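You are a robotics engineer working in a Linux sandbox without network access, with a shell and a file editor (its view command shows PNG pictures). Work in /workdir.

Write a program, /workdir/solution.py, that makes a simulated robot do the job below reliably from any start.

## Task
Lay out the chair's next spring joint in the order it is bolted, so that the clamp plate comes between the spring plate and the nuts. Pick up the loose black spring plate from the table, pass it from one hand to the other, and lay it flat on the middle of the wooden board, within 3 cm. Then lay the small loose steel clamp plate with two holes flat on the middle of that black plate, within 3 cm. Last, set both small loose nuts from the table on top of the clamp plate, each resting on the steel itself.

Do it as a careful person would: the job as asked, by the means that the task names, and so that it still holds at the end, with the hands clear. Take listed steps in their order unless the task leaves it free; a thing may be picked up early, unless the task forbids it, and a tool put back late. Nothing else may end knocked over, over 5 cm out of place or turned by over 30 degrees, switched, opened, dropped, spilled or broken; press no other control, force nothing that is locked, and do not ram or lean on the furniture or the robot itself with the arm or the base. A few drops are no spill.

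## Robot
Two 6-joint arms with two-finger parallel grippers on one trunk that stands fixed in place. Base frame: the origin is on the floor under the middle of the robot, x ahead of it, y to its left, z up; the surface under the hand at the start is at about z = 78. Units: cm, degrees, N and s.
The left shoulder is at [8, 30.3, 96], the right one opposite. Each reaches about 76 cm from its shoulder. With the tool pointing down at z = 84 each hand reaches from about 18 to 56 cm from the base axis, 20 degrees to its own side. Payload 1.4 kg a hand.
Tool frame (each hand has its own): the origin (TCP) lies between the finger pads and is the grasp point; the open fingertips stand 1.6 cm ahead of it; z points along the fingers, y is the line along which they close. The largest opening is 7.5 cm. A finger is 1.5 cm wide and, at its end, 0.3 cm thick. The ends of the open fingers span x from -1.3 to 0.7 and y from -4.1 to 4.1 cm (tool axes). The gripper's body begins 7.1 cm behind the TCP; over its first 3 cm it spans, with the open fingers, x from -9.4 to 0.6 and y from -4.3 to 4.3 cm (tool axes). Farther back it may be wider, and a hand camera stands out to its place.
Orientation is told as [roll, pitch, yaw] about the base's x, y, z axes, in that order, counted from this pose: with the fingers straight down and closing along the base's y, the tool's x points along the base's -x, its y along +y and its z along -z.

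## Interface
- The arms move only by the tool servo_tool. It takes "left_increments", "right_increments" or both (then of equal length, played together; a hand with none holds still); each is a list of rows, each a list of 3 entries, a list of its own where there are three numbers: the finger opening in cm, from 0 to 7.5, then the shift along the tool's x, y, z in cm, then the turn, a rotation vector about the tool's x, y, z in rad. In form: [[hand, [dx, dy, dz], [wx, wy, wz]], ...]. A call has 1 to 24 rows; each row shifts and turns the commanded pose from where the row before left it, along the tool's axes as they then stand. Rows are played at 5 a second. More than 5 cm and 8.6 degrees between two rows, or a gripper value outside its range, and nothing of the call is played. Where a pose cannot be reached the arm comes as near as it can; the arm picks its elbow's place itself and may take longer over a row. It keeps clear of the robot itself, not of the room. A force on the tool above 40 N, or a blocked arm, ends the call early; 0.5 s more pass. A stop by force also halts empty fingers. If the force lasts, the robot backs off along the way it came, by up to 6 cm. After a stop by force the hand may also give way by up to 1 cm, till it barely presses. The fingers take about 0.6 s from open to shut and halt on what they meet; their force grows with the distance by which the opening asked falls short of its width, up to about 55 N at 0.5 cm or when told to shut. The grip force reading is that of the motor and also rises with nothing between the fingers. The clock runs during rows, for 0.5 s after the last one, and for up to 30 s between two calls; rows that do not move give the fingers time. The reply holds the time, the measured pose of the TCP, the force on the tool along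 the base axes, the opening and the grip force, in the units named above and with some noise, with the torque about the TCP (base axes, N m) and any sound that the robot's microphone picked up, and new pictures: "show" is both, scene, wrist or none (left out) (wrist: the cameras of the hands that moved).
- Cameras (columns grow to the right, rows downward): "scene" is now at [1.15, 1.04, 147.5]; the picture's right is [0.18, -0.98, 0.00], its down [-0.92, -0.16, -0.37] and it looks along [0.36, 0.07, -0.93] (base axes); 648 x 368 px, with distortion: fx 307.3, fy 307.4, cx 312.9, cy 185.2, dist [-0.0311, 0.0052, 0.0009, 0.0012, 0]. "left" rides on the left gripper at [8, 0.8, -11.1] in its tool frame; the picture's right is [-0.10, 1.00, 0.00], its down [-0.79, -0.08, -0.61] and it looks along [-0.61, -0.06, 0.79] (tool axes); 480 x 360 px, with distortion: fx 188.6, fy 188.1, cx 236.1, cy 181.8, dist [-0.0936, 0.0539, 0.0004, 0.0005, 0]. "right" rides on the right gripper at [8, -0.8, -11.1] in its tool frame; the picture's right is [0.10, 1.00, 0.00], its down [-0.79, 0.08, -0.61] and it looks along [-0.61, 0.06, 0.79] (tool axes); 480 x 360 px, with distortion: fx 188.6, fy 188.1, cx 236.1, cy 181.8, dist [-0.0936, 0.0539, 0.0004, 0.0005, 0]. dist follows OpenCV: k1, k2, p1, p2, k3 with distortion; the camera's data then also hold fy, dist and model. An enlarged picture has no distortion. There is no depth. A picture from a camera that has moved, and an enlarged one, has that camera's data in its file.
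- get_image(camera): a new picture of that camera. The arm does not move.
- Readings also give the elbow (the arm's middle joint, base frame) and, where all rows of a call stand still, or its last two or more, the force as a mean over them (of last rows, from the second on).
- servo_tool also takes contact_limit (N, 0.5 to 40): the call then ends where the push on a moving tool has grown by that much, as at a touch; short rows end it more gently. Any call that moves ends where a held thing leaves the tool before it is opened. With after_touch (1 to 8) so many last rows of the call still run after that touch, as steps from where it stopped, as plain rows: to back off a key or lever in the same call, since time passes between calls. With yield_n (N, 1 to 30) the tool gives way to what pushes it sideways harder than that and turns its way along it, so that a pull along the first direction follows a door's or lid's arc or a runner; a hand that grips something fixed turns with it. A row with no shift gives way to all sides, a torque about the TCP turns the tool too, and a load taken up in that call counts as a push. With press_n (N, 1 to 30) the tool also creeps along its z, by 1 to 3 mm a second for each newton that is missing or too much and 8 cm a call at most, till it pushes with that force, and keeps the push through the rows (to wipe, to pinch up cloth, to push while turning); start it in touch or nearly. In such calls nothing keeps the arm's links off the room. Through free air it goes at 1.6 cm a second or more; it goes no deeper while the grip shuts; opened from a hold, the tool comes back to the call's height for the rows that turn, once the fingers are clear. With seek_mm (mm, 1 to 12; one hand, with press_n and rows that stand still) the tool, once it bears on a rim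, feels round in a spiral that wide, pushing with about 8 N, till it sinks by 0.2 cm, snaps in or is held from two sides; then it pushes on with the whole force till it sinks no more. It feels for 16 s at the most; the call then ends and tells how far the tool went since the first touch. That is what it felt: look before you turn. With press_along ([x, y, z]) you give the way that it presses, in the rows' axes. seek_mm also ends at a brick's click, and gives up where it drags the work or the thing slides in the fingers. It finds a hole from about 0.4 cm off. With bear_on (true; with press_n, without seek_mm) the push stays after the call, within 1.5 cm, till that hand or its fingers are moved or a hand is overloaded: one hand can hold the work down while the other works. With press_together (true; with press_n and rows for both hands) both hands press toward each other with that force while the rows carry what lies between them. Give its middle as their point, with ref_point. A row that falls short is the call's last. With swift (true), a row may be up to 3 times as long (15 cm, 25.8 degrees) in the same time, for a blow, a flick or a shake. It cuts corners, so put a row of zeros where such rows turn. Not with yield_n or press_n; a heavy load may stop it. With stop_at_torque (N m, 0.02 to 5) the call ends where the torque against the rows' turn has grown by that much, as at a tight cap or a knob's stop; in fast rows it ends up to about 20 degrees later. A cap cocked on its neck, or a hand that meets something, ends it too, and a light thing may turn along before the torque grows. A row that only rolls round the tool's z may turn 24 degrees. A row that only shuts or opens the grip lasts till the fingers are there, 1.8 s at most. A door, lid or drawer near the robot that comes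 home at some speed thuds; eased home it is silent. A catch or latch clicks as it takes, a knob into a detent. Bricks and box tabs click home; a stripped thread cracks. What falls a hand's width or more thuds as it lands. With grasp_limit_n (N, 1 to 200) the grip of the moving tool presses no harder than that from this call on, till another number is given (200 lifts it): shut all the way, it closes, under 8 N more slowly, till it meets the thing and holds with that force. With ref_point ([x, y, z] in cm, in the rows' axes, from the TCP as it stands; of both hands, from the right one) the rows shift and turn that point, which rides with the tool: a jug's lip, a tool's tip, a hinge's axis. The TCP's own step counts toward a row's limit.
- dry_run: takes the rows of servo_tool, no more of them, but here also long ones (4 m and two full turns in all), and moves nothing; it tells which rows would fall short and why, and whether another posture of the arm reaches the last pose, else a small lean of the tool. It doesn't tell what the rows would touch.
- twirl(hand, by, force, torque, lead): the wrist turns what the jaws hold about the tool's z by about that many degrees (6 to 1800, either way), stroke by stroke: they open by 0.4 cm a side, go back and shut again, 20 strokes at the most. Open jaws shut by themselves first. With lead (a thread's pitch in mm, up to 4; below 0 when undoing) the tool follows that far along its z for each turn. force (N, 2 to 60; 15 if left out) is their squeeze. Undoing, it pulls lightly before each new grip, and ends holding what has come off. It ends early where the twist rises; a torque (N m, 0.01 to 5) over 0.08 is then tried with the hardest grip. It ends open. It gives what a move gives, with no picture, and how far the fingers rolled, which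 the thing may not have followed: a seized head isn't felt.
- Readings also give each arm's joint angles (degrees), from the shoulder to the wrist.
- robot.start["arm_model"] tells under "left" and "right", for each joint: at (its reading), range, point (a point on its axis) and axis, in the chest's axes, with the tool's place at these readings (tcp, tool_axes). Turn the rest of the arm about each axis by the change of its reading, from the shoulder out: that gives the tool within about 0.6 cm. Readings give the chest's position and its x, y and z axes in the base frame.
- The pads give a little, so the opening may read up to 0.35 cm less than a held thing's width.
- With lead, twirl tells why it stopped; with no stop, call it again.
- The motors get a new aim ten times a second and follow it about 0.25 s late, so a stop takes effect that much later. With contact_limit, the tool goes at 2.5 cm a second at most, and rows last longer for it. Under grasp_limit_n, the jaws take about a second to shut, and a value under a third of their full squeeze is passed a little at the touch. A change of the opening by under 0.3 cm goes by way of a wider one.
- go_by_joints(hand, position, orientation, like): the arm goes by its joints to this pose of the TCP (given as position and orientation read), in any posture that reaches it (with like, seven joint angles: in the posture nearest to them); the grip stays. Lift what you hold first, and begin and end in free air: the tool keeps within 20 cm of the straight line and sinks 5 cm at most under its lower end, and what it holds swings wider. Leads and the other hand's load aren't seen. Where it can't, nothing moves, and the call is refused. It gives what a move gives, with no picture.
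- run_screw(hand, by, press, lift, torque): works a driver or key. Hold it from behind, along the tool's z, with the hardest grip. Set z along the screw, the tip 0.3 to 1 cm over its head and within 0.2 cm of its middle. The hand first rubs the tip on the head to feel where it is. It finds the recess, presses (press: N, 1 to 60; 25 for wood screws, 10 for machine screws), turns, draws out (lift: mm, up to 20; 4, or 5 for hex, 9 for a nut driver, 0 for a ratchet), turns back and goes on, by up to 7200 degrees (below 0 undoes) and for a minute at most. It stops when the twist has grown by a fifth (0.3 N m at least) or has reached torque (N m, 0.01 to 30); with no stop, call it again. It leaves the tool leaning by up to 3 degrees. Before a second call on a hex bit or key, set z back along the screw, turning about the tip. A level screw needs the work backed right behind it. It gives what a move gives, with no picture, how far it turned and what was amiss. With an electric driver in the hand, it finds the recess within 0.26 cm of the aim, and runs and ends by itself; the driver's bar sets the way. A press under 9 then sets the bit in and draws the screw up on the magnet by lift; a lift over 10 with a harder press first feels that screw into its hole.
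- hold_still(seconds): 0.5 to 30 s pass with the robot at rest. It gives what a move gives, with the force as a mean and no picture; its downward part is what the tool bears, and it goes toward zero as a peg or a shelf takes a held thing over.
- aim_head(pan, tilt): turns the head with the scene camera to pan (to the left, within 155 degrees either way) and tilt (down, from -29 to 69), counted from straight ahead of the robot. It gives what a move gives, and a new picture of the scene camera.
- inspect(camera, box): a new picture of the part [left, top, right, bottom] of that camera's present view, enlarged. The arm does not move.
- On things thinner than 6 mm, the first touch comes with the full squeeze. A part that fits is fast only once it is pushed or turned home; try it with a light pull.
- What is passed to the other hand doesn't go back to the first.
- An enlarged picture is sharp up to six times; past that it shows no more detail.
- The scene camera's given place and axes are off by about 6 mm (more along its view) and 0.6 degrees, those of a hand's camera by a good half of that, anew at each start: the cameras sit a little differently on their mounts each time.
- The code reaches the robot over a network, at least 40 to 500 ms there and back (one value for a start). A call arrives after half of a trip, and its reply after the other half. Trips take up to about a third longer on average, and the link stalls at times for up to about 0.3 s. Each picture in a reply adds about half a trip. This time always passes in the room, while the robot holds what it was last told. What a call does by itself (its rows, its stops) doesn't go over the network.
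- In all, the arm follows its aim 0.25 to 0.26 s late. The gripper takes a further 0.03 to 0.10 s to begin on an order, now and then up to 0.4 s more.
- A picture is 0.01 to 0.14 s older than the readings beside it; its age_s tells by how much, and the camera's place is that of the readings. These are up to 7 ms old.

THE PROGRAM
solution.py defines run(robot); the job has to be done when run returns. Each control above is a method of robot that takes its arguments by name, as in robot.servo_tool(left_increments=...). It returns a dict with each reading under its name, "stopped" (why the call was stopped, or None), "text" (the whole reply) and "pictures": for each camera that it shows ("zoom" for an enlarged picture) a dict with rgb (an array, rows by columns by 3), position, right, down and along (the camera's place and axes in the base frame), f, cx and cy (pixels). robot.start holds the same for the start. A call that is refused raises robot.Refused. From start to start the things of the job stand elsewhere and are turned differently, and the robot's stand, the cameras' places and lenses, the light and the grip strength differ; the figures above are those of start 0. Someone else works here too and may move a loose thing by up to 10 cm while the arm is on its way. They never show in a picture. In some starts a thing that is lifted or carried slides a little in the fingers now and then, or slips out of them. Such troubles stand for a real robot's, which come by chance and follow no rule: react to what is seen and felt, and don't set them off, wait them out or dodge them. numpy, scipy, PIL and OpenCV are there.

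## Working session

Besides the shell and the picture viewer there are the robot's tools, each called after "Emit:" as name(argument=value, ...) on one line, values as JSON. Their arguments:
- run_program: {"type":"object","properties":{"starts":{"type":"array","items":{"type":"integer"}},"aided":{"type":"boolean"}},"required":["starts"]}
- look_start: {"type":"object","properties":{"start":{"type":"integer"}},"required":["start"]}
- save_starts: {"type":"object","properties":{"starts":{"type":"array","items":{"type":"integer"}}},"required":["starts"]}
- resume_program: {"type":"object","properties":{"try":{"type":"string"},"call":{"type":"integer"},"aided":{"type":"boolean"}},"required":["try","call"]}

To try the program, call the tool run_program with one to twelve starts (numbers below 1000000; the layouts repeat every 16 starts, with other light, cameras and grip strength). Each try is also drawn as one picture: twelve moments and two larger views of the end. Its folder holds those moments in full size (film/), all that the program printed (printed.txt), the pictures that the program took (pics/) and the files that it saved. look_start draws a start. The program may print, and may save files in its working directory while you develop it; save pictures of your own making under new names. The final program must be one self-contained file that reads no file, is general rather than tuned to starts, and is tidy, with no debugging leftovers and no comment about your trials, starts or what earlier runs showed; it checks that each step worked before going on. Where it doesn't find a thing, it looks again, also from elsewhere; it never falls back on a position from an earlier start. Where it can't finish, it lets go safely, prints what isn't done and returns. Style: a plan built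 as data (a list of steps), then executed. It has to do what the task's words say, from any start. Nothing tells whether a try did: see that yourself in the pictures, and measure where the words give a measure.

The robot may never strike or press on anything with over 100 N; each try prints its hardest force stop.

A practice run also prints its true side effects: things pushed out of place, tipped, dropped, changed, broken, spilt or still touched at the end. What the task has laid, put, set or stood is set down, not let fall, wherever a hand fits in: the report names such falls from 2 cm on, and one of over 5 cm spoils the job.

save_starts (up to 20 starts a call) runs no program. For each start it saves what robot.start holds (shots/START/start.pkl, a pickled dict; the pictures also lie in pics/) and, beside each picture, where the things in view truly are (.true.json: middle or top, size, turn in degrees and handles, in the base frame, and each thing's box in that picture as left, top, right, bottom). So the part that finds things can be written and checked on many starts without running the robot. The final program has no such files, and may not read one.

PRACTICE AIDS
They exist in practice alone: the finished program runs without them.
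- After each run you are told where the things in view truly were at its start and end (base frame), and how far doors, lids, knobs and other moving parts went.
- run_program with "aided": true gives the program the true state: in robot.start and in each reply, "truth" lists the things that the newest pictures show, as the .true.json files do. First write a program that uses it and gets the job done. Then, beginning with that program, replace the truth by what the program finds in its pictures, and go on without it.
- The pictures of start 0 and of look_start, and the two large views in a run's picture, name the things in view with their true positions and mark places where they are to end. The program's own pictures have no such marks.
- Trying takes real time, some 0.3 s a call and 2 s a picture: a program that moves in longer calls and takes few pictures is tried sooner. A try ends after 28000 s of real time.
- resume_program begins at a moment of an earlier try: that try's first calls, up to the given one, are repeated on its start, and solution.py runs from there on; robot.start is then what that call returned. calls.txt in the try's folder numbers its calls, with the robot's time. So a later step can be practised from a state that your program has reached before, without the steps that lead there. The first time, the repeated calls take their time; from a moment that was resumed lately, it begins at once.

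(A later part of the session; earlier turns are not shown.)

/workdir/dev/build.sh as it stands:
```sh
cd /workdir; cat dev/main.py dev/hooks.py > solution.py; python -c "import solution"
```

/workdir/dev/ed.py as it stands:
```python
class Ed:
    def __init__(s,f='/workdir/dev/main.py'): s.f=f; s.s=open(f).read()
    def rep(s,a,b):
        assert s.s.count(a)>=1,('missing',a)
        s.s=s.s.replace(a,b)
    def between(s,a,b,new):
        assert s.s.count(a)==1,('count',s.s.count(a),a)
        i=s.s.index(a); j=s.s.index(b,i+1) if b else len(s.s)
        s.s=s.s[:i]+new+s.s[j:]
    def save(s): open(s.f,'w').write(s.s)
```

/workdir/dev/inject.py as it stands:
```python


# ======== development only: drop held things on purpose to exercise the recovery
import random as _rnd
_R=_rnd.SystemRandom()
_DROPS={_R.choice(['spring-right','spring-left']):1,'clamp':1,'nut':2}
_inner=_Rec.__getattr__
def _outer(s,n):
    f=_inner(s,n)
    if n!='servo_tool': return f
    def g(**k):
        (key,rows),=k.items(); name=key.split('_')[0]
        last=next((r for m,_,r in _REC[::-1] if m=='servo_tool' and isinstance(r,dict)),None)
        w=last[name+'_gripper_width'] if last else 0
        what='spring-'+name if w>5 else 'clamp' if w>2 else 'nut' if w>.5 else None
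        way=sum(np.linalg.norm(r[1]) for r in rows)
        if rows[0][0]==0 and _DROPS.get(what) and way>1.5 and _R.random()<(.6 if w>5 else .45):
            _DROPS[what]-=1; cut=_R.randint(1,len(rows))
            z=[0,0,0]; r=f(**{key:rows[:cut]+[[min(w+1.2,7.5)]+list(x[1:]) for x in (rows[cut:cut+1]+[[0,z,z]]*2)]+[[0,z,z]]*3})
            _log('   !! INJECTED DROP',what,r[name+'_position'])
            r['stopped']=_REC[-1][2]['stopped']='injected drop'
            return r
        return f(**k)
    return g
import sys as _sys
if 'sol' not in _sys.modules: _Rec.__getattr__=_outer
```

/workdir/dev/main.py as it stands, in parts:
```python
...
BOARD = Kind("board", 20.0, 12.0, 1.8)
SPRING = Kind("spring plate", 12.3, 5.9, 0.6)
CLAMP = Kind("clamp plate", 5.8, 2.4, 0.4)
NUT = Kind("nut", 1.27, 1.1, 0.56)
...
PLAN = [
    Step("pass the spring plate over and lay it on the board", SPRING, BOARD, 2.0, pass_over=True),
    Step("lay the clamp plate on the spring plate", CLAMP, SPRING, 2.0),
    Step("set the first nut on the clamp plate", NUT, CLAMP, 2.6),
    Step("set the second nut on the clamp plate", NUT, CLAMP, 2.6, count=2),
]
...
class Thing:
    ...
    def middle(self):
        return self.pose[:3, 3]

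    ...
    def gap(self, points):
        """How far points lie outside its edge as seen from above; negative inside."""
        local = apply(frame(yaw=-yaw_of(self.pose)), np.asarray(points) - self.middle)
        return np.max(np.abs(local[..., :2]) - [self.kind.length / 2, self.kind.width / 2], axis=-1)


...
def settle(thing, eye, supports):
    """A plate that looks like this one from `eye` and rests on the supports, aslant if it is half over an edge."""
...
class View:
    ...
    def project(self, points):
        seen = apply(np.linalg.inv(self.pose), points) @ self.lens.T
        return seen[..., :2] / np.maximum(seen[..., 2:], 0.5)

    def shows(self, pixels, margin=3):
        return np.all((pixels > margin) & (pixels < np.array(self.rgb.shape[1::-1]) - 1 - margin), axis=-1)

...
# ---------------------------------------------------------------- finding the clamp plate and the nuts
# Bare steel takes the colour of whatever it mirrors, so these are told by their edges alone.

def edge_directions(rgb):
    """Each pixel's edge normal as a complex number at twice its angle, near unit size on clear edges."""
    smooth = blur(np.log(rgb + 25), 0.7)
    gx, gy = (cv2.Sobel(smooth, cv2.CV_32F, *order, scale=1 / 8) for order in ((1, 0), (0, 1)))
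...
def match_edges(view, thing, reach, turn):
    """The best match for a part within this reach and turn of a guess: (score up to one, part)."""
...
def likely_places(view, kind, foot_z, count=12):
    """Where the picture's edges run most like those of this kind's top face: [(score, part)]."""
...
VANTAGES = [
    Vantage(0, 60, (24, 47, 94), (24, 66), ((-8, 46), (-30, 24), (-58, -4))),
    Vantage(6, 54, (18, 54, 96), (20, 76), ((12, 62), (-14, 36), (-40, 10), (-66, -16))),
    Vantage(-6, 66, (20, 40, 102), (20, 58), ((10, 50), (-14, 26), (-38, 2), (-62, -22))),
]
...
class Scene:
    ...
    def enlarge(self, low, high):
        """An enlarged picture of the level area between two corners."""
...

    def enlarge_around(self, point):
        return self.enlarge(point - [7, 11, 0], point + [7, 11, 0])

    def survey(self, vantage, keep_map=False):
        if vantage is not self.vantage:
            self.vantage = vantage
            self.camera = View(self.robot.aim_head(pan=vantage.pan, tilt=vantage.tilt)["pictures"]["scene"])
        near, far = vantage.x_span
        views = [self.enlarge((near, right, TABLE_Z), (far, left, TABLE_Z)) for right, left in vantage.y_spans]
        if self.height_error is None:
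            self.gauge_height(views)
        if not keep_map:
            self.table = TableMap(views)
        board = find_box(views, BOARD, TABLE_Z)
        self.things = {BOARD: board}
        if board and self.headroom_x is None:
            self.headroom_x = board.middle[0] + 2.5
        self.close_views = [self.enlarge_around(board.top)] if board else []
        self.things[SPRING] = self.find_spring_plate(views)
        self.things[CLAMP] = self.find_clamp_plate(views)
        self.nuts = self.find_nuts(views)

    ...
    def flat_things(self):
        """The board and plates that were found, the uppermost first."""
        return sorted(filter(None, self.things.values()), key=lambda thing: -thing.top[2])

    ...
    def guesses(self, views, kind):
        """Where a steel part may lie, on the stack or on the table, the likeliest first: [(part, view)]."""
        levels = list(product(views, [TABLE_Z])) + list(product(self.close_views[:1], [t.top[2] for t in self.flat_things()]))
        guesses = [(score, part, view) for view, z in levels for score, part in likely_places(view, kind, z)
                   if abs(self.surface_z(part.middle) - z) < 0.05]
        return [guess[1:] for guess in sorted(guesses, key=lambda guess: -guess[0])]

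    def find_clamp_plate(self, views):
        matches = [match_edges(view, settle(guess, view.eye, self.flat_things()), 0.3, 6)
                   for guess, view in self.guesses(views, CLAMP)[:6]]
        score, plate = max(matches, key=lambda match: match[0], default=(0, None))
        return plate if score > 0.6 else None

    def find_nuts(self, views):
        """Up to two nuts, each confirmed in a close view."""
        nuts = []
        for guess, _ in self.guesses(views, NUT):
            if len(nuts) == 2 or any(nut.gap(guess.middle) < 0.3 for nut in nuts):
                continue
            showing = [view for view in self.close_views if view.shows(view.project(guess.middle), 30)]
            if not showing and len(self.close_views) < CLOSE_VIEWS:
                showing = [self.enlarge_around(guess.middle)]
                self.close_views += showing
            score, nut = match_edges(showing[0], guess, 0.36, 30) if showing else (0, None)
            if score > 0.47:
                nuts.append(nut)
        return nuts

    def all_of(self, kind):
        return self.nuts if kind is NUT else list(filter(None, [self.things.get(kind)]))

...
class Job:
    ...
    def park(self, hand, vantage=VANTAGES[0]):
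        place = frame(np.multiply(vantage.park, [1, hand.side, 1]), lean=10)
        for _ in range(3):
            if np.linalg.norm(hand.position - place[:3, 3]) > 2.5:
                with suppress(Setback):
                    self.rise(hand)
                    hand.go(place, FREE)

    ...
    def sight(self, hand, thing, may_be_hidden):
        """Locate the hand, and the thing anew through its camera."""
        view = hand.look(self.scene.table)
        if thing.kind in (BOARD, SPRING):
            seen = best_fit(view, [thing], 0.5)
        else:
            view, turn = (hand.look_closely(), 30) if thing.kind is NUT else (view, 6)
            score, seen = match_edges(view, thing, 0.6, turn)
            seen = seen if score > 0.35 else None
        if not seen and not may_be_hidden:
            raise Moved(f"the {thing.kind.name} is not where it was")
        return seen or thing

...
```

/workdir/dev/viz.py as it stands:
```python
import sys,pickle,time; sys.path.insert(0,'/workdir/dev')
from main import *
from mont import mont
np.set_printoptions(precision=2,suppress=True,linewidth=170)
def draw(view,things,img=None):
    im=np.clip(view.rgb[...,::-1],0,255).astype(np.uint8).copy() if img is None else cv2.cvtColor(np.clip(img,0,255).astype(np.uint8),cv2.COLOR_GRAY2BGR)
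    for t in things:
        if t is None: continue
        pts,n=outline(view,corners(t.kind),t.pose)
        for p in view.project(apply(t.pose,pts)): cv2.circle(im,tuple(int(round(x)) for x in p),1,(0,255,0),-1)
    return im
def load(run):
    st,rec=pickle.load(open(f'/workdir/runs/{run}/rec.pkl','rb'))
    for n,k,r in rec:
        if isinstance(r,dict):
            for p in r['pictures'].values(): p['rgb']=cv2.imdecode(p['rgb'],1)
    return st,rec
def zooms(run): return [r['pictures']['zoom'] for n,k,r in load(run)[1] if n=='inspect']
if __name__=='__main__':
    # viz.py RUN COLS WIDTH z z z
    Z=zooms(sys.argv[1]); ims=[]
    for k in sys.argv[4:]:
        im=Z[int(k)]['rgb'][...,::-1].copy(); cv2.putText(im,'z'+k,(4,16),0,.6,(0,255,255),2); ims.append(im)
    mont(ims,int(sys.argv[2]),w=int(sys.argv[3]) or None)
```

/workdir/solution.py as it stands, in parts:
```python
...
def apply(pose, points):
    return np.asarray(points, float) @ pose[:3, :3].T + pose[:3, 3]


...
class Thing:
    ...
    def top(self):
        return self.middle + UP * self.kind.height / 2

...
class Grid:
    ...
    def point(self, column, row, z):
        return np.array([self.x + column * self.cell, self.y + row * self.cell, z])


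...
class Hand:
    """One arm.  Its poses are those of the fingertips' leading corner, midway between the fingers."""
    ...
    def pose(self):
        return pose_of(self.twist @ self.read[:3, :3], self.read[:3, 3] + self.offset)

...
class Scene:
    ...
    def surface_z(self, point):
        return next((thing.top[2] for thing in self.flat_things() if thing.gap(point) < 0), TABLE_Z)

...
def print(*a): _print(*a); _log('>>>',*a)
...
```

View /tmp/m.png

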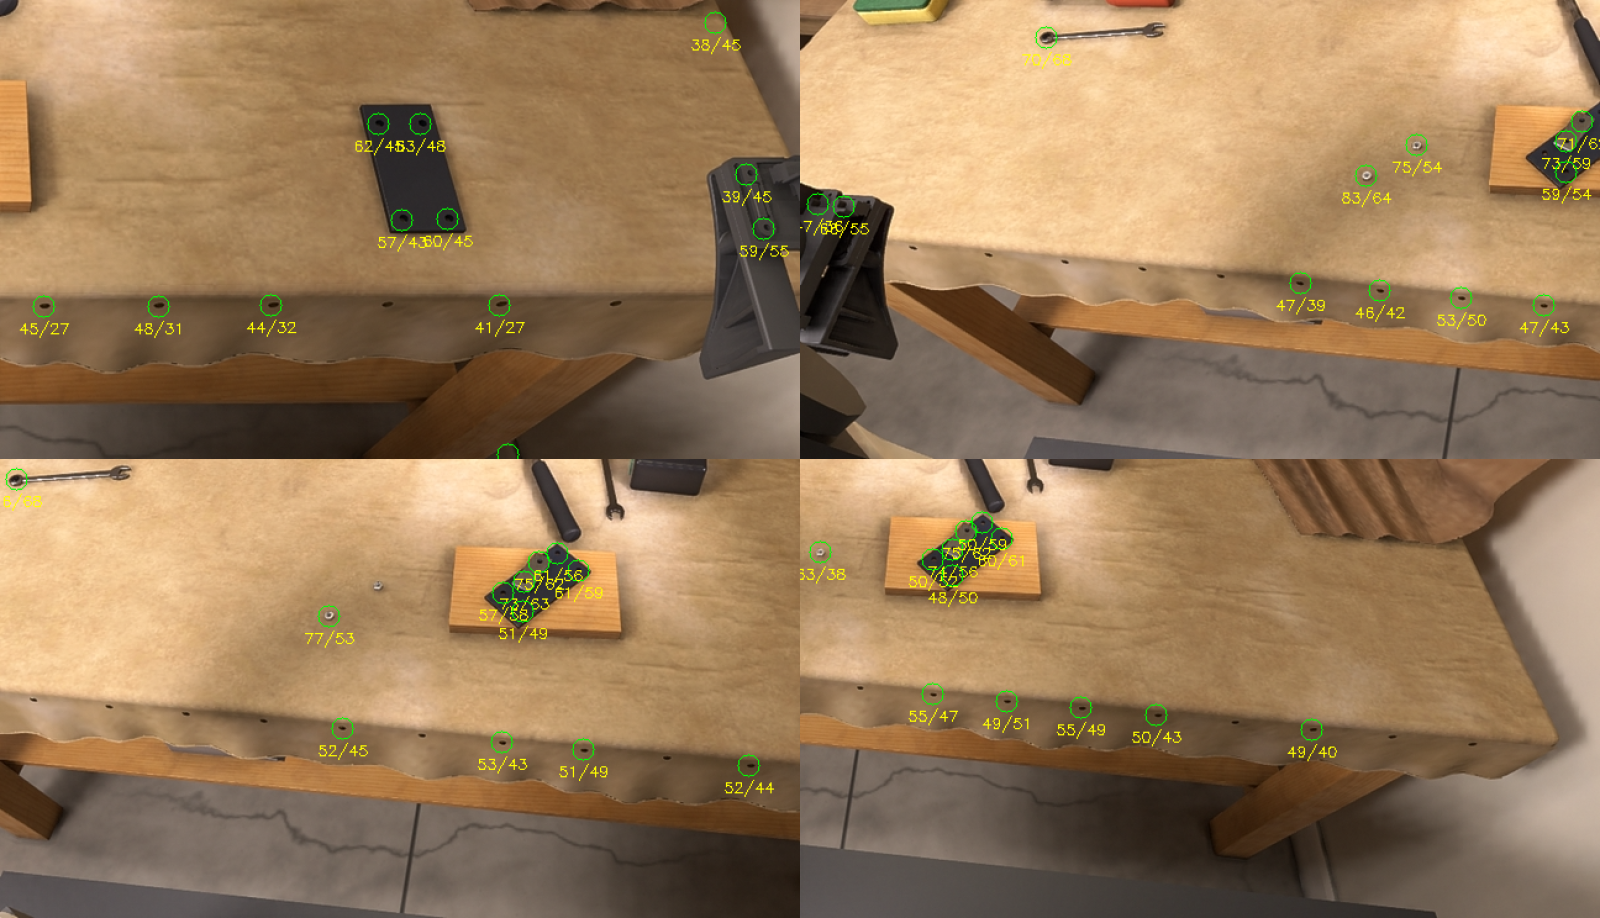

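```bash
cd /workdir; cat > /tmp/e1.py <<'E'
import sys; sys.path.insert(0,'/workdir/dev')
from ed import Ed
e=Ed()
e.between("    def find_nuts(","    def all_of",'''    def find_nuts(self, views):
        """Up to two nuts, each confirmed in a close view; the search begins where they were last seen."""
        scores = {}
        for guess in self.nuts + [guess for guess, _ in self.guesses(views, NUT)]:
            if sum(score > CLEAR_MATCH for score in scores.values()) == 2:
                break
            view = all(nut.gap(guess.middle) > 0.3 for nut in scores) and self.close_view(guess.middle)
            score, nut = match_edges(view, guess, 0.36, 30) if view else (0, None)
            if score > FAIR_MATCH:
                scores[nut] = score
        return sorted(scores, key=scores.get)[-2:]

''')
e.between("    def enlarge_around","    def survey",'''    def close_view(self, point):
        """A close view of this survey that shows the point, taken now if need be; None once they are used up."""
        view = next((view for view in self.close_views if view.shows(view.project(point), 30)), None)
        if not view and len(self.close_views) < CLOSE_VIEWS:
            view = self.enlarge(point - [7, 11, 0], point + [7, 11, 0])
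            self.close_views.append(view)
        return view

''')
e.between("        self.things = {BOARD: board}","        self.things[SPRING] =",'''        self.things, self.close_views = {BOARD: board}, []
        if board:
            self.close_view(board.top)
            self.headroom_x = self.headroom_x or board.middle[0] + 2.5
''')
e.rep("plate if score > 0.6 else","plate if score > CLEAR_MATCH else")
e.rep("seen if score > 0.35 else","seen if score > PARTIAL_MATCH else")
e.rep('''so these are told by their edges alone.
''','''so these are told by their edges alone.

CLEAR_MATCH, FAIR_MATCH, PARTIAL_MATCH = 0.6, 0.47, 0.35

''')
e.save()
E
python /tmp/e1.py; cp dev/main.py solution.py; cat >> solution.py <<'E'
def run(robot):
    global CLOSE_VIEWS
    CLOSE_VIEWS=14
    job=Job(robot,PLAN); s=job.scene; g0=s.find_nuts
    def all_nuts(views):
        out=[]
        for g,_ in s.guesses(views,NUT):
            v=s.close_view(g.middle)
            if v: m,n=match_edges(v,g,.36,30); out.append((round(float(m),2),int(n.middle[0]),int(n.middle[1])))
        print('nuts',sorted({o[1:]:o for o in sorted(out)}.values())[::-1][:6])
        c=sorted([(round(float(m),2),int(n.middle[0]),int(n.middle[1])) for m,n in (match_edges(v,g,.3,6) for v in views for _,g in likely_places(v,CLAMP,78,4))])
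        print('clamp',sorted({o[1:]:o for o in c}.values())[::-1][:4])
        return []
    s.find_nuts=all_nuts
    for v in VANTAGES:
        for h in job.hands: job.park(h,v)
        s.survey(v); print([t and t.middle.round(1).tolist() for t in s.things.values()])
E
```

```text
(no output)
```

Emit:
run_program(starts=[14,2], aided=true)

```text
start 14: the program ran to its end; ended at 62 s after 54 calls; force stops 0; side effects: none; picture: runs/015_start14/film.png
truly, at the start (base frame, cm): new spring plate middle [36.6, -40.1, 78.3], turned 0.0 degrees; backing board top [40.0, -1.0, 79.8], turned -90.0 degrees; loose clamp plate middle [32.5, 16.8, 78.2], turned 0.0 degrees
truly, at the end (base frame, cm): new spring plate middle [36.6, -40.1, 78.3], turned 0.0 degrees; backing board top [40.0, -1.0, 79.8], turned -90.0 degrees; loose clamp plate middle [32.5, 16.8, 78.2], turned 0.0 degrees
nuts [(0.79, 39, 19), (0.75, 44, 14), (0.47, 42, -62), (0.4, 60, 52), (0.27, 47, -62), (0.23, 25, 31)]
clamp [(0.9, 31, 17), (0.43, 30, -39), (0.34, 57, -8), (0.3, 56, -8)]
[[39.5, -0.7, 78.9], [35.9, -39.4, 78.3], [32.0, 17.0, 78.2]]
nuts [(0.8, 39, 19), (0.75, 44, 14), (0.58, 57, 67), (0.5, 35, 76), (0.41, 79, 4), (0.39, 40, 82)]
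clamp [(0.9, 31, 17), (0.48, 70, -23), (0.45, 35, 78), (0.43, 30, -39)]
[[39.5, -0.7, 78.9], [35.9, -39.4, 78.3], [32.0, 17.0, 78.2]]
nuts [(0.82, 39, 19), (0.73, 44, 14), (0.54, 57, 67), (0.39, 44, -63), (0.37, 50, -63), (0.25, 50, 67)]
clamp [(0.86, 32, 17), (0.42, 30, -39), (0.33, 40, -39), (0.32, 57, -8)]
[[39.5, -0.7, 78.9], [36.0, -39.5, 78.3], [32.0, 17.0, 78.2]]

start 2: the program ran to its end; ended at 63 s after 52 calls; force stops 0; side effects: none; picture: runs/015_start2/film.png
truly, at the start (base frame, cm): new spring plate middle [48.1, -37.3, 78.3], turned 0.0 degrees; backing board top [50.0, 4.0, 79.8], turned -90.0 degrees; loose clamp plate middle [43.0, 18.0, 78.2], turned 0.0 degrees
truly, at the end (base frame, cm): new spring plate middle [48.1, -37.3, 78.3], turned 0.0 degrees; backing board top [50.0, 4.0, 79.8], turned -90.0 degrees; loose clamp plate middle [43.0, 18.0, 78.2], turned 0.0 degrees
nuts [(0.74, 49, 24), (0.62, 54, 19), (0.44, 41, -62), (0.41, 46, -63), (0.25, 35, 27), (0.25, 35, -14)]
clamp [(0.82, 42, 18), (0.45, 42, -36), (0.36, 52, -36), (0.31, 45, 11)]
[[49.6, 4.5, 78.9], [47.8, -36.4, 78.3], [42.5, 18.4, 78.2]]
nuts [(0.76, 49, 24), (0.67, 54, 19), (0.51, 34, 76), (0.44, 39, 77), (0.43, 67, 72), (0.35, 69, 57)]
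clamp [(0.76, 42, 18), (0.5, 36, 76), (0.43, 42, -36), (0.34, 35, 78)]
[[49.6, 4.4, 78.9], [47.8, -36.4, 78.3], [42.5, 18.4, 78.2]]
nuts [(0.76, 49, 24), (0.67, 54, 19), (0.41, 44, -64), (0.37, 50, -64), (0.31, 35, -71), (0.3, 50, 66)]
clamp [(0.86, 42, 18), (0.43, 43, -36), (0.36, 52, -36), (0.33, 49, -64)]
[[49.7, 4.5, 78.9], [47.9, -36.4, 78.3], [42.6, 18.4, 78.2]]
```

```bash
cd /workdir; cat > /tmp/e1.py <<'E'
import sys; sys.path.insert(0,'/workdir/dev')
from ed import Ed
e=Ed()
e.rep('''    y_spans: tuple
''','''    y_spans: tuple

    def covers(self, point):
        return self.x_span[0] < point[0] < self.x_span[1] and np.min(self.y_spans) < point[1] < np.max(self.y_spans)
''')
e.rep("                   if abs(self.surface_z(part.middle) - z) < 0.05]","                   if self.vantage.covers(part.middle) and abs(self.surface_z(part.middle) - z) < 0.05]")
e.save()
E
python /tmp/e1.py; python - <<'E'
s=open('/workdir/dev/inject.py').read()
s=s.replace("way>1.5 and _R.random()<(.6 if w>5 else .45):","way>7 and _R.random()<.9:").replace("_DROPS={_R.choice(['spring-right','spring-left']):1,'clamp':1,'nut':2}","_DROPS={'spring-right':1,'clamp':1,'nut':1}")
s=s.replace("cut=_R.randint(1,len(rows))","cut=max(1,int(len(rows)*(1-(_R.uniform(12,17) if w>5 else _R.uniform(1,9) if w>2 else _R.uniform(0,5))/way)))")
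open('/workdir/dev/inject_edge.py','w').write(s)
E
sh dev/build.sh; cat dev/inject_edge.py >> solution.py
```

```text
(no output)
```

Emit:
run_program(starts=[1,4,5,6,10,12], aided=true)

```text
start 1: the program ran to its end; ended at 357 s after 224 calls; force stops 0; side effects: none; picture: runs/016_start1/film.png
truly, at the start (base frame, cm): new spring plate middle [35.7, -25.7, 78.3], turned 0.0 degrees; backing board top [40.0, 4.0, 79.8], turned -90.0 degrees; loose clamp plate middle [33.5, 21.0, 78.2], turned 0.0 degrees; swivel rocker chair middle [75.0, 29.1, 106.3], turned -114.0 degrees; release button of the drill battery middle [67.0, -12.1, 80.7], slid to -0.0 (shut 0.0, open 0.2); combination spanner middle [67.0, -9.2, 78.3], turned -172.0 degrees; drill battery middle [66.4, -16.9, 80.8], turned 87.0 degrees
truly, at the end (base frame, cm): new spring plate middle [40.0, 4.0, 80.1], turned 120.0 degrees; backing board top [40.0, 4.0, 79.8], turned -90.0 degrees; loose clamp plate middle [40.3, 3.7, 80.6], turned 60.0 degrees; upper rear outer nut middle [38.9, 4.3, 81.1], turned -150.0 degrees; upper rear inner nut middle [40.9, 3.1, 81.1], turned -150.0 degrees; combination spanner middle [59.5, 65.0, 78.3], turned -78.0 degrees
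truly, parts that move: release button of the drill battery slides from 0 (shut) to 2 (open) mm: -0 at the start, -0 to -0 on the way, -0 at the end; drill chuck turns from 0 (shut) to 360 (open) degrees: -0 at the start, -0 to -0 on the way, -0 at the end; drill trigger slides from 0 (shut) to 8 (open) mm: -0 at the start, -0 to -0 on the way, -0 at the end
pass the spring plate over and lay it on the board
  setback: the right arm stopped: injected drop
pass the spring plate over and lay it on the board
lay the clamp plate on the spring plate
  setback: the left arm stopped: injected drop
lay the clamp plate on the spring plate
set the first nut on the clamp plate
  setback: the nut is not where it was
set the first nut on the clamp plate
set the second nut on the clamp plate
  setback: the left arm stopped: injected drop
set the second nut on the clamp plate

start 4: the program ran to its end; ended at 287 s after 211 calls; force stops 0; side effects: none; picture: runs/016_start4/film.png
truly, at the start (base frame, cm): new spring plate middle [46.5, -32.1, 78.3], turned 0.0 degrees; backing board top [50.0, 4.0, 79.8], turned -90.0 degrees; loose clamp plate middle [41.1, 17.9, 78.2], turned 0.0 degrees
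truly, at the end (base frame, cm): new spring plate middle [50.1, 3.8, 80.1], turned 119.0 degrees; backing board top [50.0, 4.0, 79.8], turned -90.0 degrees; loose clamp plate middle [50.0, 3.6, 80.6], turned 45.0 degrees
truly, parts that move: drill direction switch slides from -4 (shut) to 4 (open) mm: -3.5 at the start, -3.5 to -3.5 on the way, -3.5 at the end; release button of the drill battery slides from 0 (shut) to 2 (open) mm: -0 at the start, -0 to -0 on the way, -0 at the end; drill chuck turns from 0 (shut) to 360 (open) degrees: -0 at the start, -0 to -0 on the way, -0 at the end; drill trigger slides from 0 (shut) to 8 (open) mm: -0 at the start, -0 to -0 on the way, -0 at the end
pass the spring plate over and lay it on the board
  setback: the right arm stopped: injected drop
pass the spring plate over and lay it on the board
lay the clamp plate on the spring plate
  setback: the left arm stopped: injected drop
lay the clamp plate on the spring plate
set the first nut on the clamp plate
  setback: the left arm stopped: injected drop
set the first nut on the clamp plate
set the second nut on the clamp plate

start 5: the program ran to its end; ended at 314 s after 210 calls; force stops 0; side effects: none; picture: runs/016_start5/film.png
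truly, at the start (base frame, cm): new spring plate middle [42.5, -28.9, 78.3], turned 0.0 degrees; backing board top [45.0, 9.0, 79.8], turned -90.0 degrees; loose clamp plate middle [36.6, 21.5, 78.2], turned 0.0 degrees
truly, at the end (base frame, cm): new spring plate middle [45.0, 8.8, 80.1], turned 120.0 degrees; backing board top [45.0, 9.0, 79.8], turned -90.0 degrees; loose clamp plate middle [44.9, 8.7, 80.6], turned 45.0 degrees
truly, parts that move: drill trigger slides from 0 (shut) to 8 (open) mm: -0 at the start, -0 to -0 on the way, -0 at the end; drill direction switch slides from -4 (shut) to 4 (open) mm: -3.5 at the start, -3.5 to -3.5 on the way, -3.5 at the end; release button of the drill battery slides from 0 (shut) to 2 (open) mm: -0 at the start, -0 to -0 on the way, -0 at the end; drill chuck turns from 0 (shut) to 360 (open) degrees: -0 at the start, -0 to -0 on the way, -0 at the end
pass the spring plate over and lay it on the board
  setback: the right arm stopped: injected drop
pass the spring plate over and lay it on the board
lay the clamp plate on the spring plate
  setback: the left arm stopped: injected drop
lay the clamp plate on the spring plate
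set the first nut on the clamp plate
  setback: the left arm stopped: injected drop
set the first nut on the clamp plate
set the second nut on the clamp plate

start 6: the program ran to its end; ended at 363 s after 243 calls; force stops 0; side effects: none; picture: runs/016_start6/film.png
truly, at the start (base frame, cm): new spring plate middle [37.7, -17.8, 78.3], turned 0.0 degrees; backing board top [40.0, 4.0, 79.8], turned -90.0 degrees; loose clamp plate middle [32.2, 21.9, 78.2], turned 0.0 degrees; swivel rocker chair middle [75.0, 29.1, 106.3], turned -114.0 degrees; combination spanner middle [67.0, -9.2, 78.3], turned -172.0 degrees; release button of the drill battery middle [67.0, -12.1, 80.7], slid to -0.0 (shut 0.0, open 0.2); drill battery middle [66.4, -16.9, 80.8], turned 87.0 degrees
truly, at the end (base frame, cm): new spring plate middle [40.0, 4.6, 80.1], turned 109.0 degrees; backing board top [40.0, 4.0, 79.8], turned -90.0 degrees; loose clamp plate middle [40.1, 4.5, 80.6], turned 33.0 degrees; combination spanner middle [59.5, 65.0, 78.3], turned -78.0 degrees
truly, parts that move: release button of the drill battery slides from 0 (shut) to 2 (open) mm: -0 at the start, -0 to -0 on the way, -0 at the end; drill trigger slides from 0 (shut) to 8 (open) mm: -0 at the start, -0 to -0 on the way, -0 at the end; drill direction switch slides from -4 (shut) to 4 (open) mm: -3.5 at the start, -3.5 to -3.5 on the way, -3.5 at the end; drill chuck turns from 0 (shut) to 360 (open) degrees: -0 at the start, -0 to -0 on the way, -0 at the end
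pass the spring plate over and lay it on the board
  setback: the right arm stopped: injected drop
pass the spring plate over and lay it on the board
lay the clamp plate on the spring plate
  setback: the left arm stopped: injected drop
lay the clamp plate on the spring plate
set the first nut on the clamp plate
  setback: the left arm stopped: injected drop
set the first nut on the clamp plate
  setback: the fingers closed to 0.0 cm, not on the nut
set the first nut on the clamp plate
set the second nut on the clamp plate
  setback: the nut is not where it was
set the second nut on the clamp plate

start 10: the program ran to its end; ended at 297 s after 235 calls; force stops 0; side effects: none; picture: runs/016_start10/film.png
truly, at the start (base frame, cm): new spring plate middle [43.7, -19.7, 78.3], turned 0.0 degrees; backing board top [45.0, -1.0, 79.8], turned -90.0 degrees; loose clamp plate middle [38.0, 13.0, 78.2], turned 0.0 degrees
truly, at the end (base frame, cm): new spring plate middle [45.1, -0.3, 80.1], turned 107.0 degrees; backing board top [45.0, -1.0, 79.8], turned -90.0 degrees; loose clamp plate middle [45.3, -0.6, 80.6], turned 32.0 degrees
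truly, parts that move: drill trigger slides from 0 (shut) to 8 (open) mm: -0 at the start, -0 to -0 on the way, -0 at the end; drill direction switch slides from -4 (shut) to 4 (open) mm: -3.5 at the start, -3.5 to -3.5 on the way, -3.5 at the end; release button of the drill battery slides from 0 (shut) to 2 (open) mm: -0 at the start, -0 to -0 on the way, -0 at the end; drill chuck turns from 0 (shut) to 360 (open) degrees: -0 at the start, -0 to -0 on the way, -0 at the end
pass the spring plate over and lay it on the board
  setback: the right arm stopped: injected drop
pass the spring plate over and lay it on the board
lay the clamp plate on the spring plate
  setback: the left arm stopped: injected drop
lay the clamp plate on the spring plate
set the first nut on the clamp plate
  setback: the left arm stopped: injected drop
set the first nut on the clamp plate
  setback: the fingers closed to 0.0 cm, not on the nut
set the first nut on the clamp plate
set the second nut on the clamp plate

start 12: the program ran to its end; ended at 284 s after 215 calls; force stops 0; side effects: none; picture: runs/016_start12/film.png
truly, at the start (base frame, cm): new spring plate middle [45.8, -31.6, 78.3], turned 0.0 degrees; backing board top [50.0, 4.0, 79.8], turned -90.0 degrees; loose clamp plate middle [41.4, 18.3, 78.2], turned 0.0 degrees
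truly, at the end (base frame, cm): new spring plate middle [49.9, 4.1, 80.1], turned 120.0 degrees; backing board top [50.0, 4.0, 79.8], turned -90.0 degrees; loose clamp plate middle [50.0, 3.9, 80.6], turned 44.0 degrees
truly, parts that move: drill trigger slides from 0 (shut) to 8 (open) mm: -0 at the start, -0 to -0 on the way, -0 at the end; release button of the drill battery slides from 0 (shut) to 2 (open) mm: -0 at the start, -0 to -0 on the way, -0 at the end; drill chuck turns from 0 (shut) to 360 (open) degrees: -0 at the start, -0 to -0 on the way, -0 at the end; drill direction switch slides from -4 (shut) to 4 (open) mm: -3.5 at the start, -3.5 to -3.5 on the way, -3.5 at the end
pass the spring plate over and lay it on the board
  setback: the right arm stopped: injected drop
pass the spring plate over and lay it on the board
lay the clamp plate on the spring plate
  setback: the left arm stopped: injected drop
lay the clamp plate on the spring plate
set the first nut on the clamp plate
  setback: the left arm stopped: injected drop
set the first nut on the clamp plate
set the second nut on the clamp plate
```

```bash
cd /workdir; for r in 1 4 5 6 10 12; do echo "== $r $(grep -o '[a-z]* *[a-z]*\[[0-9., -]*\]-\?[0-9]*/[0-9][0-9]\+' runs/016_start$r/log.txt | uniq | head -4 | tr '\n' ' ')"; grep '!!' runs/016_start$r/log.txt | grep -v INJ | cut -c1-200; done; for r in 6 10; do grep -B24 "closed to 0.0" runs/016_start$r/log.txt | grep -v "sight\|look" | sed 's/ing p.*amp p[^ ]* [^ ]* [^ ]*//' | cut -c1-170; done
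```

```text
== 1 amp p[34.4, 16.3, 79.2]12/19 
== 4 
== 5 
== 6 amp p[33.8, 16.5, 79.1]15/19 
== 10 
== 12  outer[49.6, 15.8, 78.3]114/180  outer[49.2, 10.6, 82.4]14/179  outer[49.1, 5.4, 83.0]14/177  outer[49.1, 5.0, 82.6]14/177 
>>> set the first nut on the clamp plate
  GRASP left 60 40 0.05
  #148 t228.5 l go [39.87 11.88 83.6 ][  0. -40.  65.] err [-0.16 -0.03 -0.12] lag [0.16 0.03 0.12] F [-3.5, 4.8, 0.5] w 2.71 mx 40.9
      truth  outer[40.0, 11.7, 80.1]-117/0 inner[45.0, 19.0, 78.3]-90/0
      truth  outer[40.0, 11.7, 80.1]-117/0 inner[45.0, 19.0, 78.3]-90/0
      edges z60 0.72 nut[39.89 11.92 80.08][0. 0. 0.]
  #151 t231.0 l go [39.86 11.88 82.2 ][ -0. -40.  60.] err [ 0.33 -0.27  0.36] lag [-0.17  0.31 -0.23] F [0.4, -1.0, 2.4] w 2.71 mx 40.5
      truth  outer[40.0, 11.7, 80.1]-117/0 inner[45.0, 19.0, 78.3]-90/0
      truth  outer[40.0, 11.7, 80.1]-117/0 inner[45.0, 19.0, 78.3]-90/0
      edges z62 0.70 nut[39.89 11.92 80.08][0. 0. 0.]
  #154 t233.4 l go [39.86 11.88 81.  ][ -0. -40.  60.] err [-0.06 -0.08  0.14] lag [-0.11  0.39 -0.38] F [-0.2, 0.6, 2.1] w 2.71 mx 40.0
      truth  outer[40.0, 11.7, 80.1]-117/0 inner[45.0, 19.0, 78.3]-90/0
      truth  outer[40.0, 11.7, 80.1]-117/0 inner[45.0, 19.0, 78.3]-90/0
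      edges z64 0.65 nut[39.89 11.92 80.08][0. 0. 5.]
  #157 t236.5 l go [39.87 11.88 80.15][  0. -40.  65.] err [-0.04  0.16  0.27] lag [-0.07  0.23 -0.65] F [-3.1, 2.9, 2.5] w 2.71 mx 40.7
  #158 t238.3 l go [39.87 11.88 79.65][  0. -40.  65.] err [0.05 0.09 0.7 ] lag [-0.12  0.14 -1.2 ] F [-4.4, 3.5, 6.8] w 2.69 mx 40.7
  #159 t239.8 l go [39.87 11.88 79.65][  0. -40.  65.] err [0.09 0.1  0.67] lag [-0.21  0.04 -1.2 ] F [-3.6, 2.5, 7.9] w 2.69 mx 40.6
  #160 l GRIP 0 w 0.0 N 40.8 [40.65 11.77 80.31][ -3.1 -41.2  66. ]
>>>   setback: the fingers closed to 0.0 cm, not on the nut
SURVEY z59 1.47 board[45.27  0.09 78.9 ][ 0.  -0.  90.6] spr ][  0.   0. 121.] nut[49.95 15.03 78.28][  0.   0. -40.] nut[45.29  7.46 80.08][0. 0. 5.]
>>> set the first nut on the clamp plate
  GRASP right 60 30 0.15
  #152 t202.7 r go [45.22  7.32 83.6 ][ -0. -30.  65.] err [-0.05  0.11  0.83] lag [ 0.05 -0.11 -0.83] F [-4.7, -3.7, -0.2] w 2.7 mx 47.3
      truth  outer[45.2, 6.4, 80.1]-119/0 inner[50.0, 14.0, 78.3]-90/0
      truth  outer[45.2, 6.4, 80.1]-119/0 inner[50.0, 14.0, 78.3]-90/0
      edges z61 0.78 nut[45.34  7.51 80.08][0. 0. 5.]
  #155 t204.8 r go [45.27  7.37 82.2 ][ -0. -30.  65.] err [-0.    0.11 -0.03] lag [ 0.05 -0.22 -0.8 ] F [2.9, 1.1, 1.8] w 2.7 mx 47.4
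      truth  outer[45.2, 6.4, 80.1]-119/0 inner[50.0, 14.0, 78.3]-90/0
      truth  outer[45.2, 6.4, 80.1]-119/0 inner[50.0, 14.0, 78.3]-90/0
      edges z63 0.69 nut[45.34  7.51 80.08][0. 0. 5.]
  #158 t206.4 r go [45.27  7.37 81.  ][ -0. -30.  65.] err [0.11 0.14 0.42] lag [-0.06 -0.36 -1.2 ] F [-0.3, 0.2, 1.1] w 2.7 mx 47.4
      truth  outer[45.2, 6.4, 80.1]-119/0 inner[50.0, 14.0, 78.3]-90/0
      truth  outer[45.2, 6.4, 80.1]-119/0 inner[50.0, 14.0, 78.3]-90/0
      edges z65 0.66 nut[45.34  7.51 80.08][0. 0. 0.]
  #161 t208.8 r go [45.26  7.38 80.15][ -0. -30.  60.] err [0.28 0.33 0.3 ] lag [-0.34 -0.69 -1.2 ] F [2.6, 2.1, 3.3] w 2.69 mx 47.0
  #162 t210.2 r go [45.26  7.38 79.65][ -0. -30.  60.] err [0.29 0.33 0.75] lag [-0.63 -1.01 -1.2 ] F [2.8, 2.6, 4.5] w 2.69 mx 46.6
  #163 r GRIP 0 w 0.0 N 43.0 [45.75  7.7  80.44][ -1.4 -32.9  61.6]
>>>   setback: the fingers closed to 0.0 cm, not on the nut
```

```bash
cd /workdir; cat > /tmp/e1.py <<'E'
import sys; sys.path.insert(0,'/workdir/dev')
from ed import Ed
e=Ed()
e.between("        fingers = [[x, side","    def choose_grasp",'''        fingers = apply(pose, [[x, side * (opening / 2 + outer * (0.4 + 0.15 * z)), z]
                               for (x, z), side, outer in product(Hand.FINGER, (1, -1), (0, 1))])
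        gaps = [thing.gap(fingers[fingers[:, 2] < thing.top[2] + 0.2]).min(initial=0.5)
                for thing in things if thing.top[2] > pose[2, 3] + 0.1]
        return 10 * (0.5 - min(gaps, default=0.5))

''')
e.rep("    WRIST = (5.0, 0, 22.5)\n","    WRIST = (5.0, 0, 22.5)\n    FINGER = (1.2, 0), (0.6, 0), (0, 0), (0, 0.8), (0, 1.6), (0, 2.4)      # its end and lower edge, as (x, z)\n")
e.rep("fingertips' leading corner","fingertips' lowest corner")
e.between('''        """Up to two nuts, each confirmed''',"            if sum(score > CLEAR",'''        """Up to two nuts, each confirmed in a close view; where they were last seen is tried early."""
        guesses, scores = [guess for guess, _ in self.guesses(views, NUT)], {}
        for guess in guesses[:5] + self.nuts + guesses[5:]:
''')
e.save()
E
python /tmp/e1.py; for r in 1 4 5 6 10 12; do grep -A12 "DROP spring" runs/016_start$r/log.txt | grep SURVEY | cut -c1-130; done; sh dev/build.sh; sed "s/_R.uniform(12,17)/_R.uniform(7.5,11.5)/; s/'clamp':1,'nut':1/'spring-left':0/" dev/inject_edge.py >> solution.py; echo "PLAN=PLAN[:1]" >> solution.py
```

```text
SURVEY z13 0.61 board[40.63  3.58 78.9 ][ 0.  -0.  89.4] spring plate[ 36.15 -14.05  78.3 ][ 0.   0.  36.7] clamp plate[34.25 20.6
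SURVEY z13 0.31 board[49.93  4.54 78.9 ][ 0.  -0.  90.4] spring plate[ 45.85 -12.06  78.3 ][ 0.  -0.  49.2] clamp plate[40.91 18.3
SURVEY z14 1.55 board[44.48  9.55 78.9 ][ 0.  -0.  90.1] spring plate[40.72 -7.98 78.3 ][ 0.  -0.  47.5] clamp plate[36.04 21.99 7
SURVEY z13 0.12 board[39.96  4.2  78.9 ][ 0. -0. 90.] spring plate[ 36.86 -13.22  78.3 ][ 0.   0.  18.5] clamp plate[32.07 21.99 7
SURVEY z14 1.47 board[45.28  0.1  78.9 ][ 0.  -0.  90.6] spring plate[ 43.64 -18.09  78.3 ][0.  0.  3.3] clamp plate[38.03 13.92 7
SURVEY z13 0.49 board[49.3   4.07 78.9 ][ 0.  -0.  90.1] spring plate[ 44.66 -13.66  78.3 ][ 0.  -0.  45.2] clamp plate[40.65 18.3
```

Emit:
run_program(starts=[1,4,5,9,11,12], aided=true)

```text
start 1: the program ran to its end; ended at 97 s after 56 calls; force stops 0; side effects: none; picture: runs/017_start1/film.png
truly, at the start (base frame, cm): new spring plate middle [35.7, -25.7, 78.3], turned 0.0 degrees; backing board top [40.0, 4.0, 79.8], turned -90.0 degrees; loose clamp plate middle [33.5, 21.0, 78.2], turned 0.0 degrees; swivel rocker chair middle [75.0, 29.1, 106.3], turned -114.0 degrees; release button of the drill battery middle [67.0, -12.1, 80.7], slid to -0.0 (shut 0.0, open 0.2); combination spanner middle [67.0, -9.2, 78.3], turned -172.0 degrees; drill battery middle [66.4, -16.9, 80.8], turned 87.0 degrees
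truly, at the end (base frame, cm): new spring plate middle [40.1, 3.7, 80.1], turned 120.0 degrees; backing board top [40.0, 4.0, 79.8], turned -90.0 degrees; loose clamp plate middle [33.5, 21.0, 78.2], turned 0.0 degrees; upper rear outer nut middle [40.0, 24.0, 78.3], turned -90.0 degrees; upper rear inner nut middle [45.0, 19.0, 78.3], turned -90.0 degrees; combination spanner middle [59.5, 65.0, 78.3], turned -78.0 degrees
truly, parts that move: release button of the drill battery slides from 0 (shut) to 2 (open) mm: -0 at the start, -0 to -0 on the way, -0 at the end
pass the spring plate over and lay it on the board

start 4: the program ran to its end; ended at 81 s after 53 calls; force stops 0; side effects: none; picture: runs/017_start4/film.png
truly, at the start (base frame, cm): new spring plate middle [46.5, -32.1, 78.3], turned 0.0 degrees; backing board top [50.0, 4.0, 79.8], turned -90.0 degrees; loose clamp plate middle [41.1, 17.9, 78.2], turned 0.0 degrees
truly, at the end (base frame, cm): new spring plate middle [49.8, 4.0, 80.1], turned 119.0 degrees; backing board top [50.0, 4.0, 79.8], turned -90.0 degrees; loose clamp plate middle [41.1, 17.9, 78.2], turned 0.0 degrees; upper rear outer nut middle [50.0, 24.0, 78.3], turned -90.0 degrees; upper rear inner nut middle [55.0, 19.0, 78.3], turned -90.0 degrees
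truly, parts that move: release button of the drill battery slides from 0 (shut) to 2 (open) mm: -0 at the start, -0 to -0 on the way, -0 at the end
pass the spring plate over and lay it on the board

start 5: the program ran to its end; ended at 121 s after 75 calls; force stops 0; side effects: none; picture: runs/017_start5/film.png
truly, at the start (base frame, cm): new spring plate middle [42.5, -28.9, 78.3], turned 0.0 degrees; backing board top [45.0, 9.0, 79.8], turned -90.0 degrees; loose clamp plate middle [36.6, 21.5, 78.2], turned 0.0 degrees
truly, at the end (base frame, cm): new spring plate middle [45.1, 8.8, 80.1], turned 120.0 degrees; backing board top [45.0, 9.0, 79.8], turned -90.0 degrees; loose clamp plate middle [36.6, 21.5, 78.2], turned 0.0 degrees; upper rear outer nut middle [45.0, 29.0, 78.3], turned -90.0 degrees; upper rear inner nut middle [50.0, 24.0, 78.3], turned -90.0 degrees
truly, parts that move: drill trigger slides from 0 (shut) to 8 (open) mm: -0 at the start, -0 to -0 on the way, -0 at the end; drill direction switch slides from -4 (shut) to 4 (open) mm: -3.5 at the start, -3.5 to -3.5 on the way, -3.5 at the end; release button of the drill battery slides from 0 (shut) to 2 (open) mm: -0 at the start, -0 to -0 on the way, -0 at the end
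pass the spring plate over and lay it on the board
  setback: the right arm stopped: injected drop
pass the spring plate over and lay it on the board

start 9: the program ran to its end; ended at 163 s after 100 calls; force stops 0; side effects: none; picture: runs/017_start9/film.png
truly, at the start (base frame, cm): new spring plate middle [41.2, -41.9, 78.3], turned 0.0 degrees; backing board top [45.0, -1.0, 79.8], turned -90.0 degrees; loose clamp plate middle [36.4, 15.1, 78.2], turned 0.0 degrees
truly, at the end (base frame, cm): new spring plate middle [45.1, -1.0, 80.1], turned 105.0 degrees; backing board top [45.0, -1.0, 79.8], turned -90.0 degrees; loose clamp plate middle [36.4, 15.1, 78.2], turned 0.0 degrees; upper rear outer nut middle [45.0, 19.0, 78.3], turned -90.0 degrees; upper rear inner nut middle [50.0, 14.0, 78.3], turned -90.0 degrees
truly, parts that move: drill trigger slides from 0 (shut) to 8 (open) mm: -0 at the start, -0 to -0 on the way, -0 at the end; release button of the drill battery slides from 0 (shut) to 2 (open) mm: -0 at the start, -0 to -0 on the way, -0 at the end
pass the spring plate over and lay it on the board
  setback: the right arm stopped: injected drop
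pass the spring plate over and lay it on the board
  setback: the spring plate is not where it was
pass the spring plate over and lay it on the board
  setback: the spring plate is not where it was
pass the spring plate over and lay it on the board
  setback: the spring plate is not where it was
pass the spring plate over and lay it on the board

start 11: the program ran to its end; ended at 115 s after 79 calls; force stops 0; side effects: none; picture: runs/017_start11/film.png
truly, at the start (base frame, cm): new spring plate middle [42.1, -30.2, 78.3], turned 0.0 degrees; backing board top [45.0, 4.0, 79.8], turned -90.0 degrees; loose clamp plate middle [36.5, 16.7, 78.2], turned 0.0 degrees
truly, at the end (base frame, cm): new spring plate middle [45.1, 4.1, 80.1], turned 104.0 degrees; backing board top [45.0, 4.0, 79.8], turned -90.0 degrees; loose clamp plate middle [36.5, 16.7, 78.2], turned 0.0 degrees; upper rear outer nut middle [45.0, 24.0, 78.3], turned -90.0 degrees; upper rear inner nut middle [50.0, 19.0, 78.3], turned -90.0 degrees
truly, parts that move: drill trigger slides from 0 (shut) to 8 (open) mm: -0 at the start, -0 to -0 on the way, -0 at the end; release button of the drill battery slides from 0 (shut) to 2 (open) mm: -0 at the start, -0 to -0 on the way, -0 at the end
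pass the spring plate over and lay it on the board
  setback: the right arm stopped: injected drop
pass the spring plate over and lay it on the board

start 12: the program ran to its end; ended at 103 s after 72 calls; force stops 0; side effects: none; picture: runs/017_start12/film.png
truly, at the start (base frame, cm): new spring plate middle [45.8, -31.6, 78.3], turned 0.0 degrees; backing board top [50.0, 4.0, 79.8], turned -90.0 degrees; loose clamp plate middle [41.4, 18.3, 78.2], turned 0.0 degrees
truly, at the end (base frame, cm): new spring plate middle [49.9, 4.3, 80.1], turned 104.0 degrees; backing board top [50.0, 4.0, 79.8], turned -90.0 degrees; loose clamp plate middle [41.4, 18.3, 78.2], turned 0.0 degrees; upper rear outer nut middle [50.0, 24.0, 78.3], turned -90.0 degrees; upper rear inner nut middle [55.0, 19.0, 78.3], turned -90.0 degrees
truly, parts that move: drill trigger slides from 0 (shut) to 8 (open) mm: -0 at the start, -0 to -0 on the way, -0 at the end; release button of the drill battery slides from 0 (shut) to 2 (open) mm: -0 at the start, -0 to -0 on the way, -0 at the end
pass the spring plate over and lay it on the board
  setback: the right arm stopped: injected drop
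pass the spring plate over and lay it on the board
```

```bash
cd /workdir; for d in runs/017_*; do echo "== $d $(grep -o 'ing p\[[0-9., -]*\]-\?[0-9]*/[0-9]\+' $d/log.txt | uniq | head -12 | tail -9| sed 's/ing p.*, //' | tr '\n' ' ')"; grep -A12 "DROP spring" $d/log.txt | grep SURVEY | cut -c1-130;  grep '!!' $d/log.txt | grep -v INJ | cut -c1-200; done
```

```text
== runs/017_start1 78.3]0/0 82.3]90/2 82.3]90/2 82.4]90/2 82.4]91/2 82.4]120/2 81.7]120/2 
== runs/017_start11 78.3]0/0 79.5]56/11 82.6]89/1 82.6]89/1 82.3]105/3 82.6]105/2 
SURVEY z13 1.3 board[43.01  2.97 78.9 ][ 0.  0. 90.] spring plate[39.05 -9.9  79.54][ 6.2 -9.1 55.9] clamp plate[34.48 15.68 78.2 
== runs/017_start12 78.3]0/0 79.7]61/12 82.7]89/1 82.7]89/1 81.9]105/4 82.4]105/2 
SURVEY z13 0.49 board[49.3   4.11 78.9 ][ 0.  0. 90.] spring plate[44.65 -7.65 79.71][  6.  -10.9  60.9] clamp plate[40.65 18.34 7
== runs/017_start4 78.3]0/0 82.6]89/4 82.6]89/4 81.7]119/2 82.5]119/2 
== runs/017_start5 78.3]0/0 79.7]63/12 82.9]90/1 82.9]90/1 82.8]90/1 82.2]120/3 81.7]120/2 
SURVEY z14 1.55 board[44.48  9.56 78.9 ][ 0.  -0.  90.1] spring plate[40.37 -2.17 79.75][  6.1 -11.2  63.7] clamp plate[36.04 22.0
== runs/017_start9 78.3]0/0 79.2]52/8 83.4]91/6 83.4]91/6 82.3]104/3 82.0]105/2 
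SURVEY z13 0.3 board[44.57 -0.27 78.9 ][-0.  -0.  90.3] spring plate[ 40.76 -16.98  78.3 ][ 0.  -0.  50.1] clamp plate[35.74 15.74
```

```bash
cd /workdir; cat > /tmp/e1.py <<'E'
import sys; sys.path.insert(0,'/workdir/dev')
from ed import Ed
e=Ed()
e.rep("def settle(thing, eye, supports):","def settle(thing, eye, supports, margin):")
e.rep("(size / 2 - 0.2) for size","(size / 2 + margin) for size")
e.rep('''

# ---------------------------------------------------------------- pictures''','''

def ways_to_rest(thing, eye, supports):
    """Both ways in which a plate close to an edge may rest: beside it, or just on it."""
    return [settle(thing, eye, supports, margin) for margin in (-0.2, 0.4)]


# ---------------------------------------------------------------- pictures''')
e.rep("[settle(thing, view.eye, supports)]","ways_to_rest(thing, view.eye, supports)")
e.between("        matches = [match_edges(view, settle(","        score, plate = max",'''        matches = [match_edges(view, resting, 0.3, 6) for guess, view in self.guesses(views, CLAMP)[:5]
                   for resting in ways_to_rest(guess, view.eye, self.flat_things())]
''')
e.save()
E
python /tmp/e1.py; time python dev/resurvey.py runs/017_start{9,5,11} runs/016_start{1,6} runs/014_start2 runs/013_start{208,210,213} runs/012_start{106,109} | cut -c1-200
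```

```text
017_start9 6 surveys 5.6s each
  z13 new [('spring plate', ([ 40.11, -16.89,  79.23]), 52, 7)] gone [('spring plate', ([ 40.76, -16.98,  78.3 ]))]
  z19 new [('spring plate', ([ 40.11, -16.89,  79.23]), 52, 7)] gone [('spring plate', ([ 40.76, -16.98,  78.3 ]))]
  z25 new [('spring plate', ([ 40.12, -16.9 ,  79.23]), 52, 7)] gone [('spring plate', ([ 40.77, -16.99,  78.3 ]))]
  z31 new [('spring plate', ([ 40.11, -16.89,  79.23]), 52, 7)] gone [('spring plate', ([ 40.76, -16.98,  78.3 ]))]
017_start5 3 surveys 4.9s each
017_start11 3 surveys 5.6s each
016_start1 9 surveys 4.9s each
016_start6 10 surveys 4.5s each
014_start2 9 surveys 4.8s each
  z28 new [('clamp plate', ([44.42, 15.42, 79.55]), 105, 28)] gone [('clamp plate', ([45.28, 15.76, 78.2 ]))]
  z34 new [('clamp plate', ([44.44, 15.43, 79.56]), 105, 28)] gone [('clamp plate', ([45.28, 15.76, 78.2 ]))]
  z40 new [('clamp plate', ([44.42, 15.42, 79.55]), 105, 28)] gone [('clamp plate', ([45.28, 15.76, 78.2 ]))]
013_start208 5 surveys 4.8s each
013_start210 6 surveys 4.5s each
013_start213 5 surveys 4.4s each
012_start106 5 surveys 4.3s each
012_start109 5 surveys 4.3s each
real	2m39.315s
user	5m8.952s
sys	0m2.389s
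```

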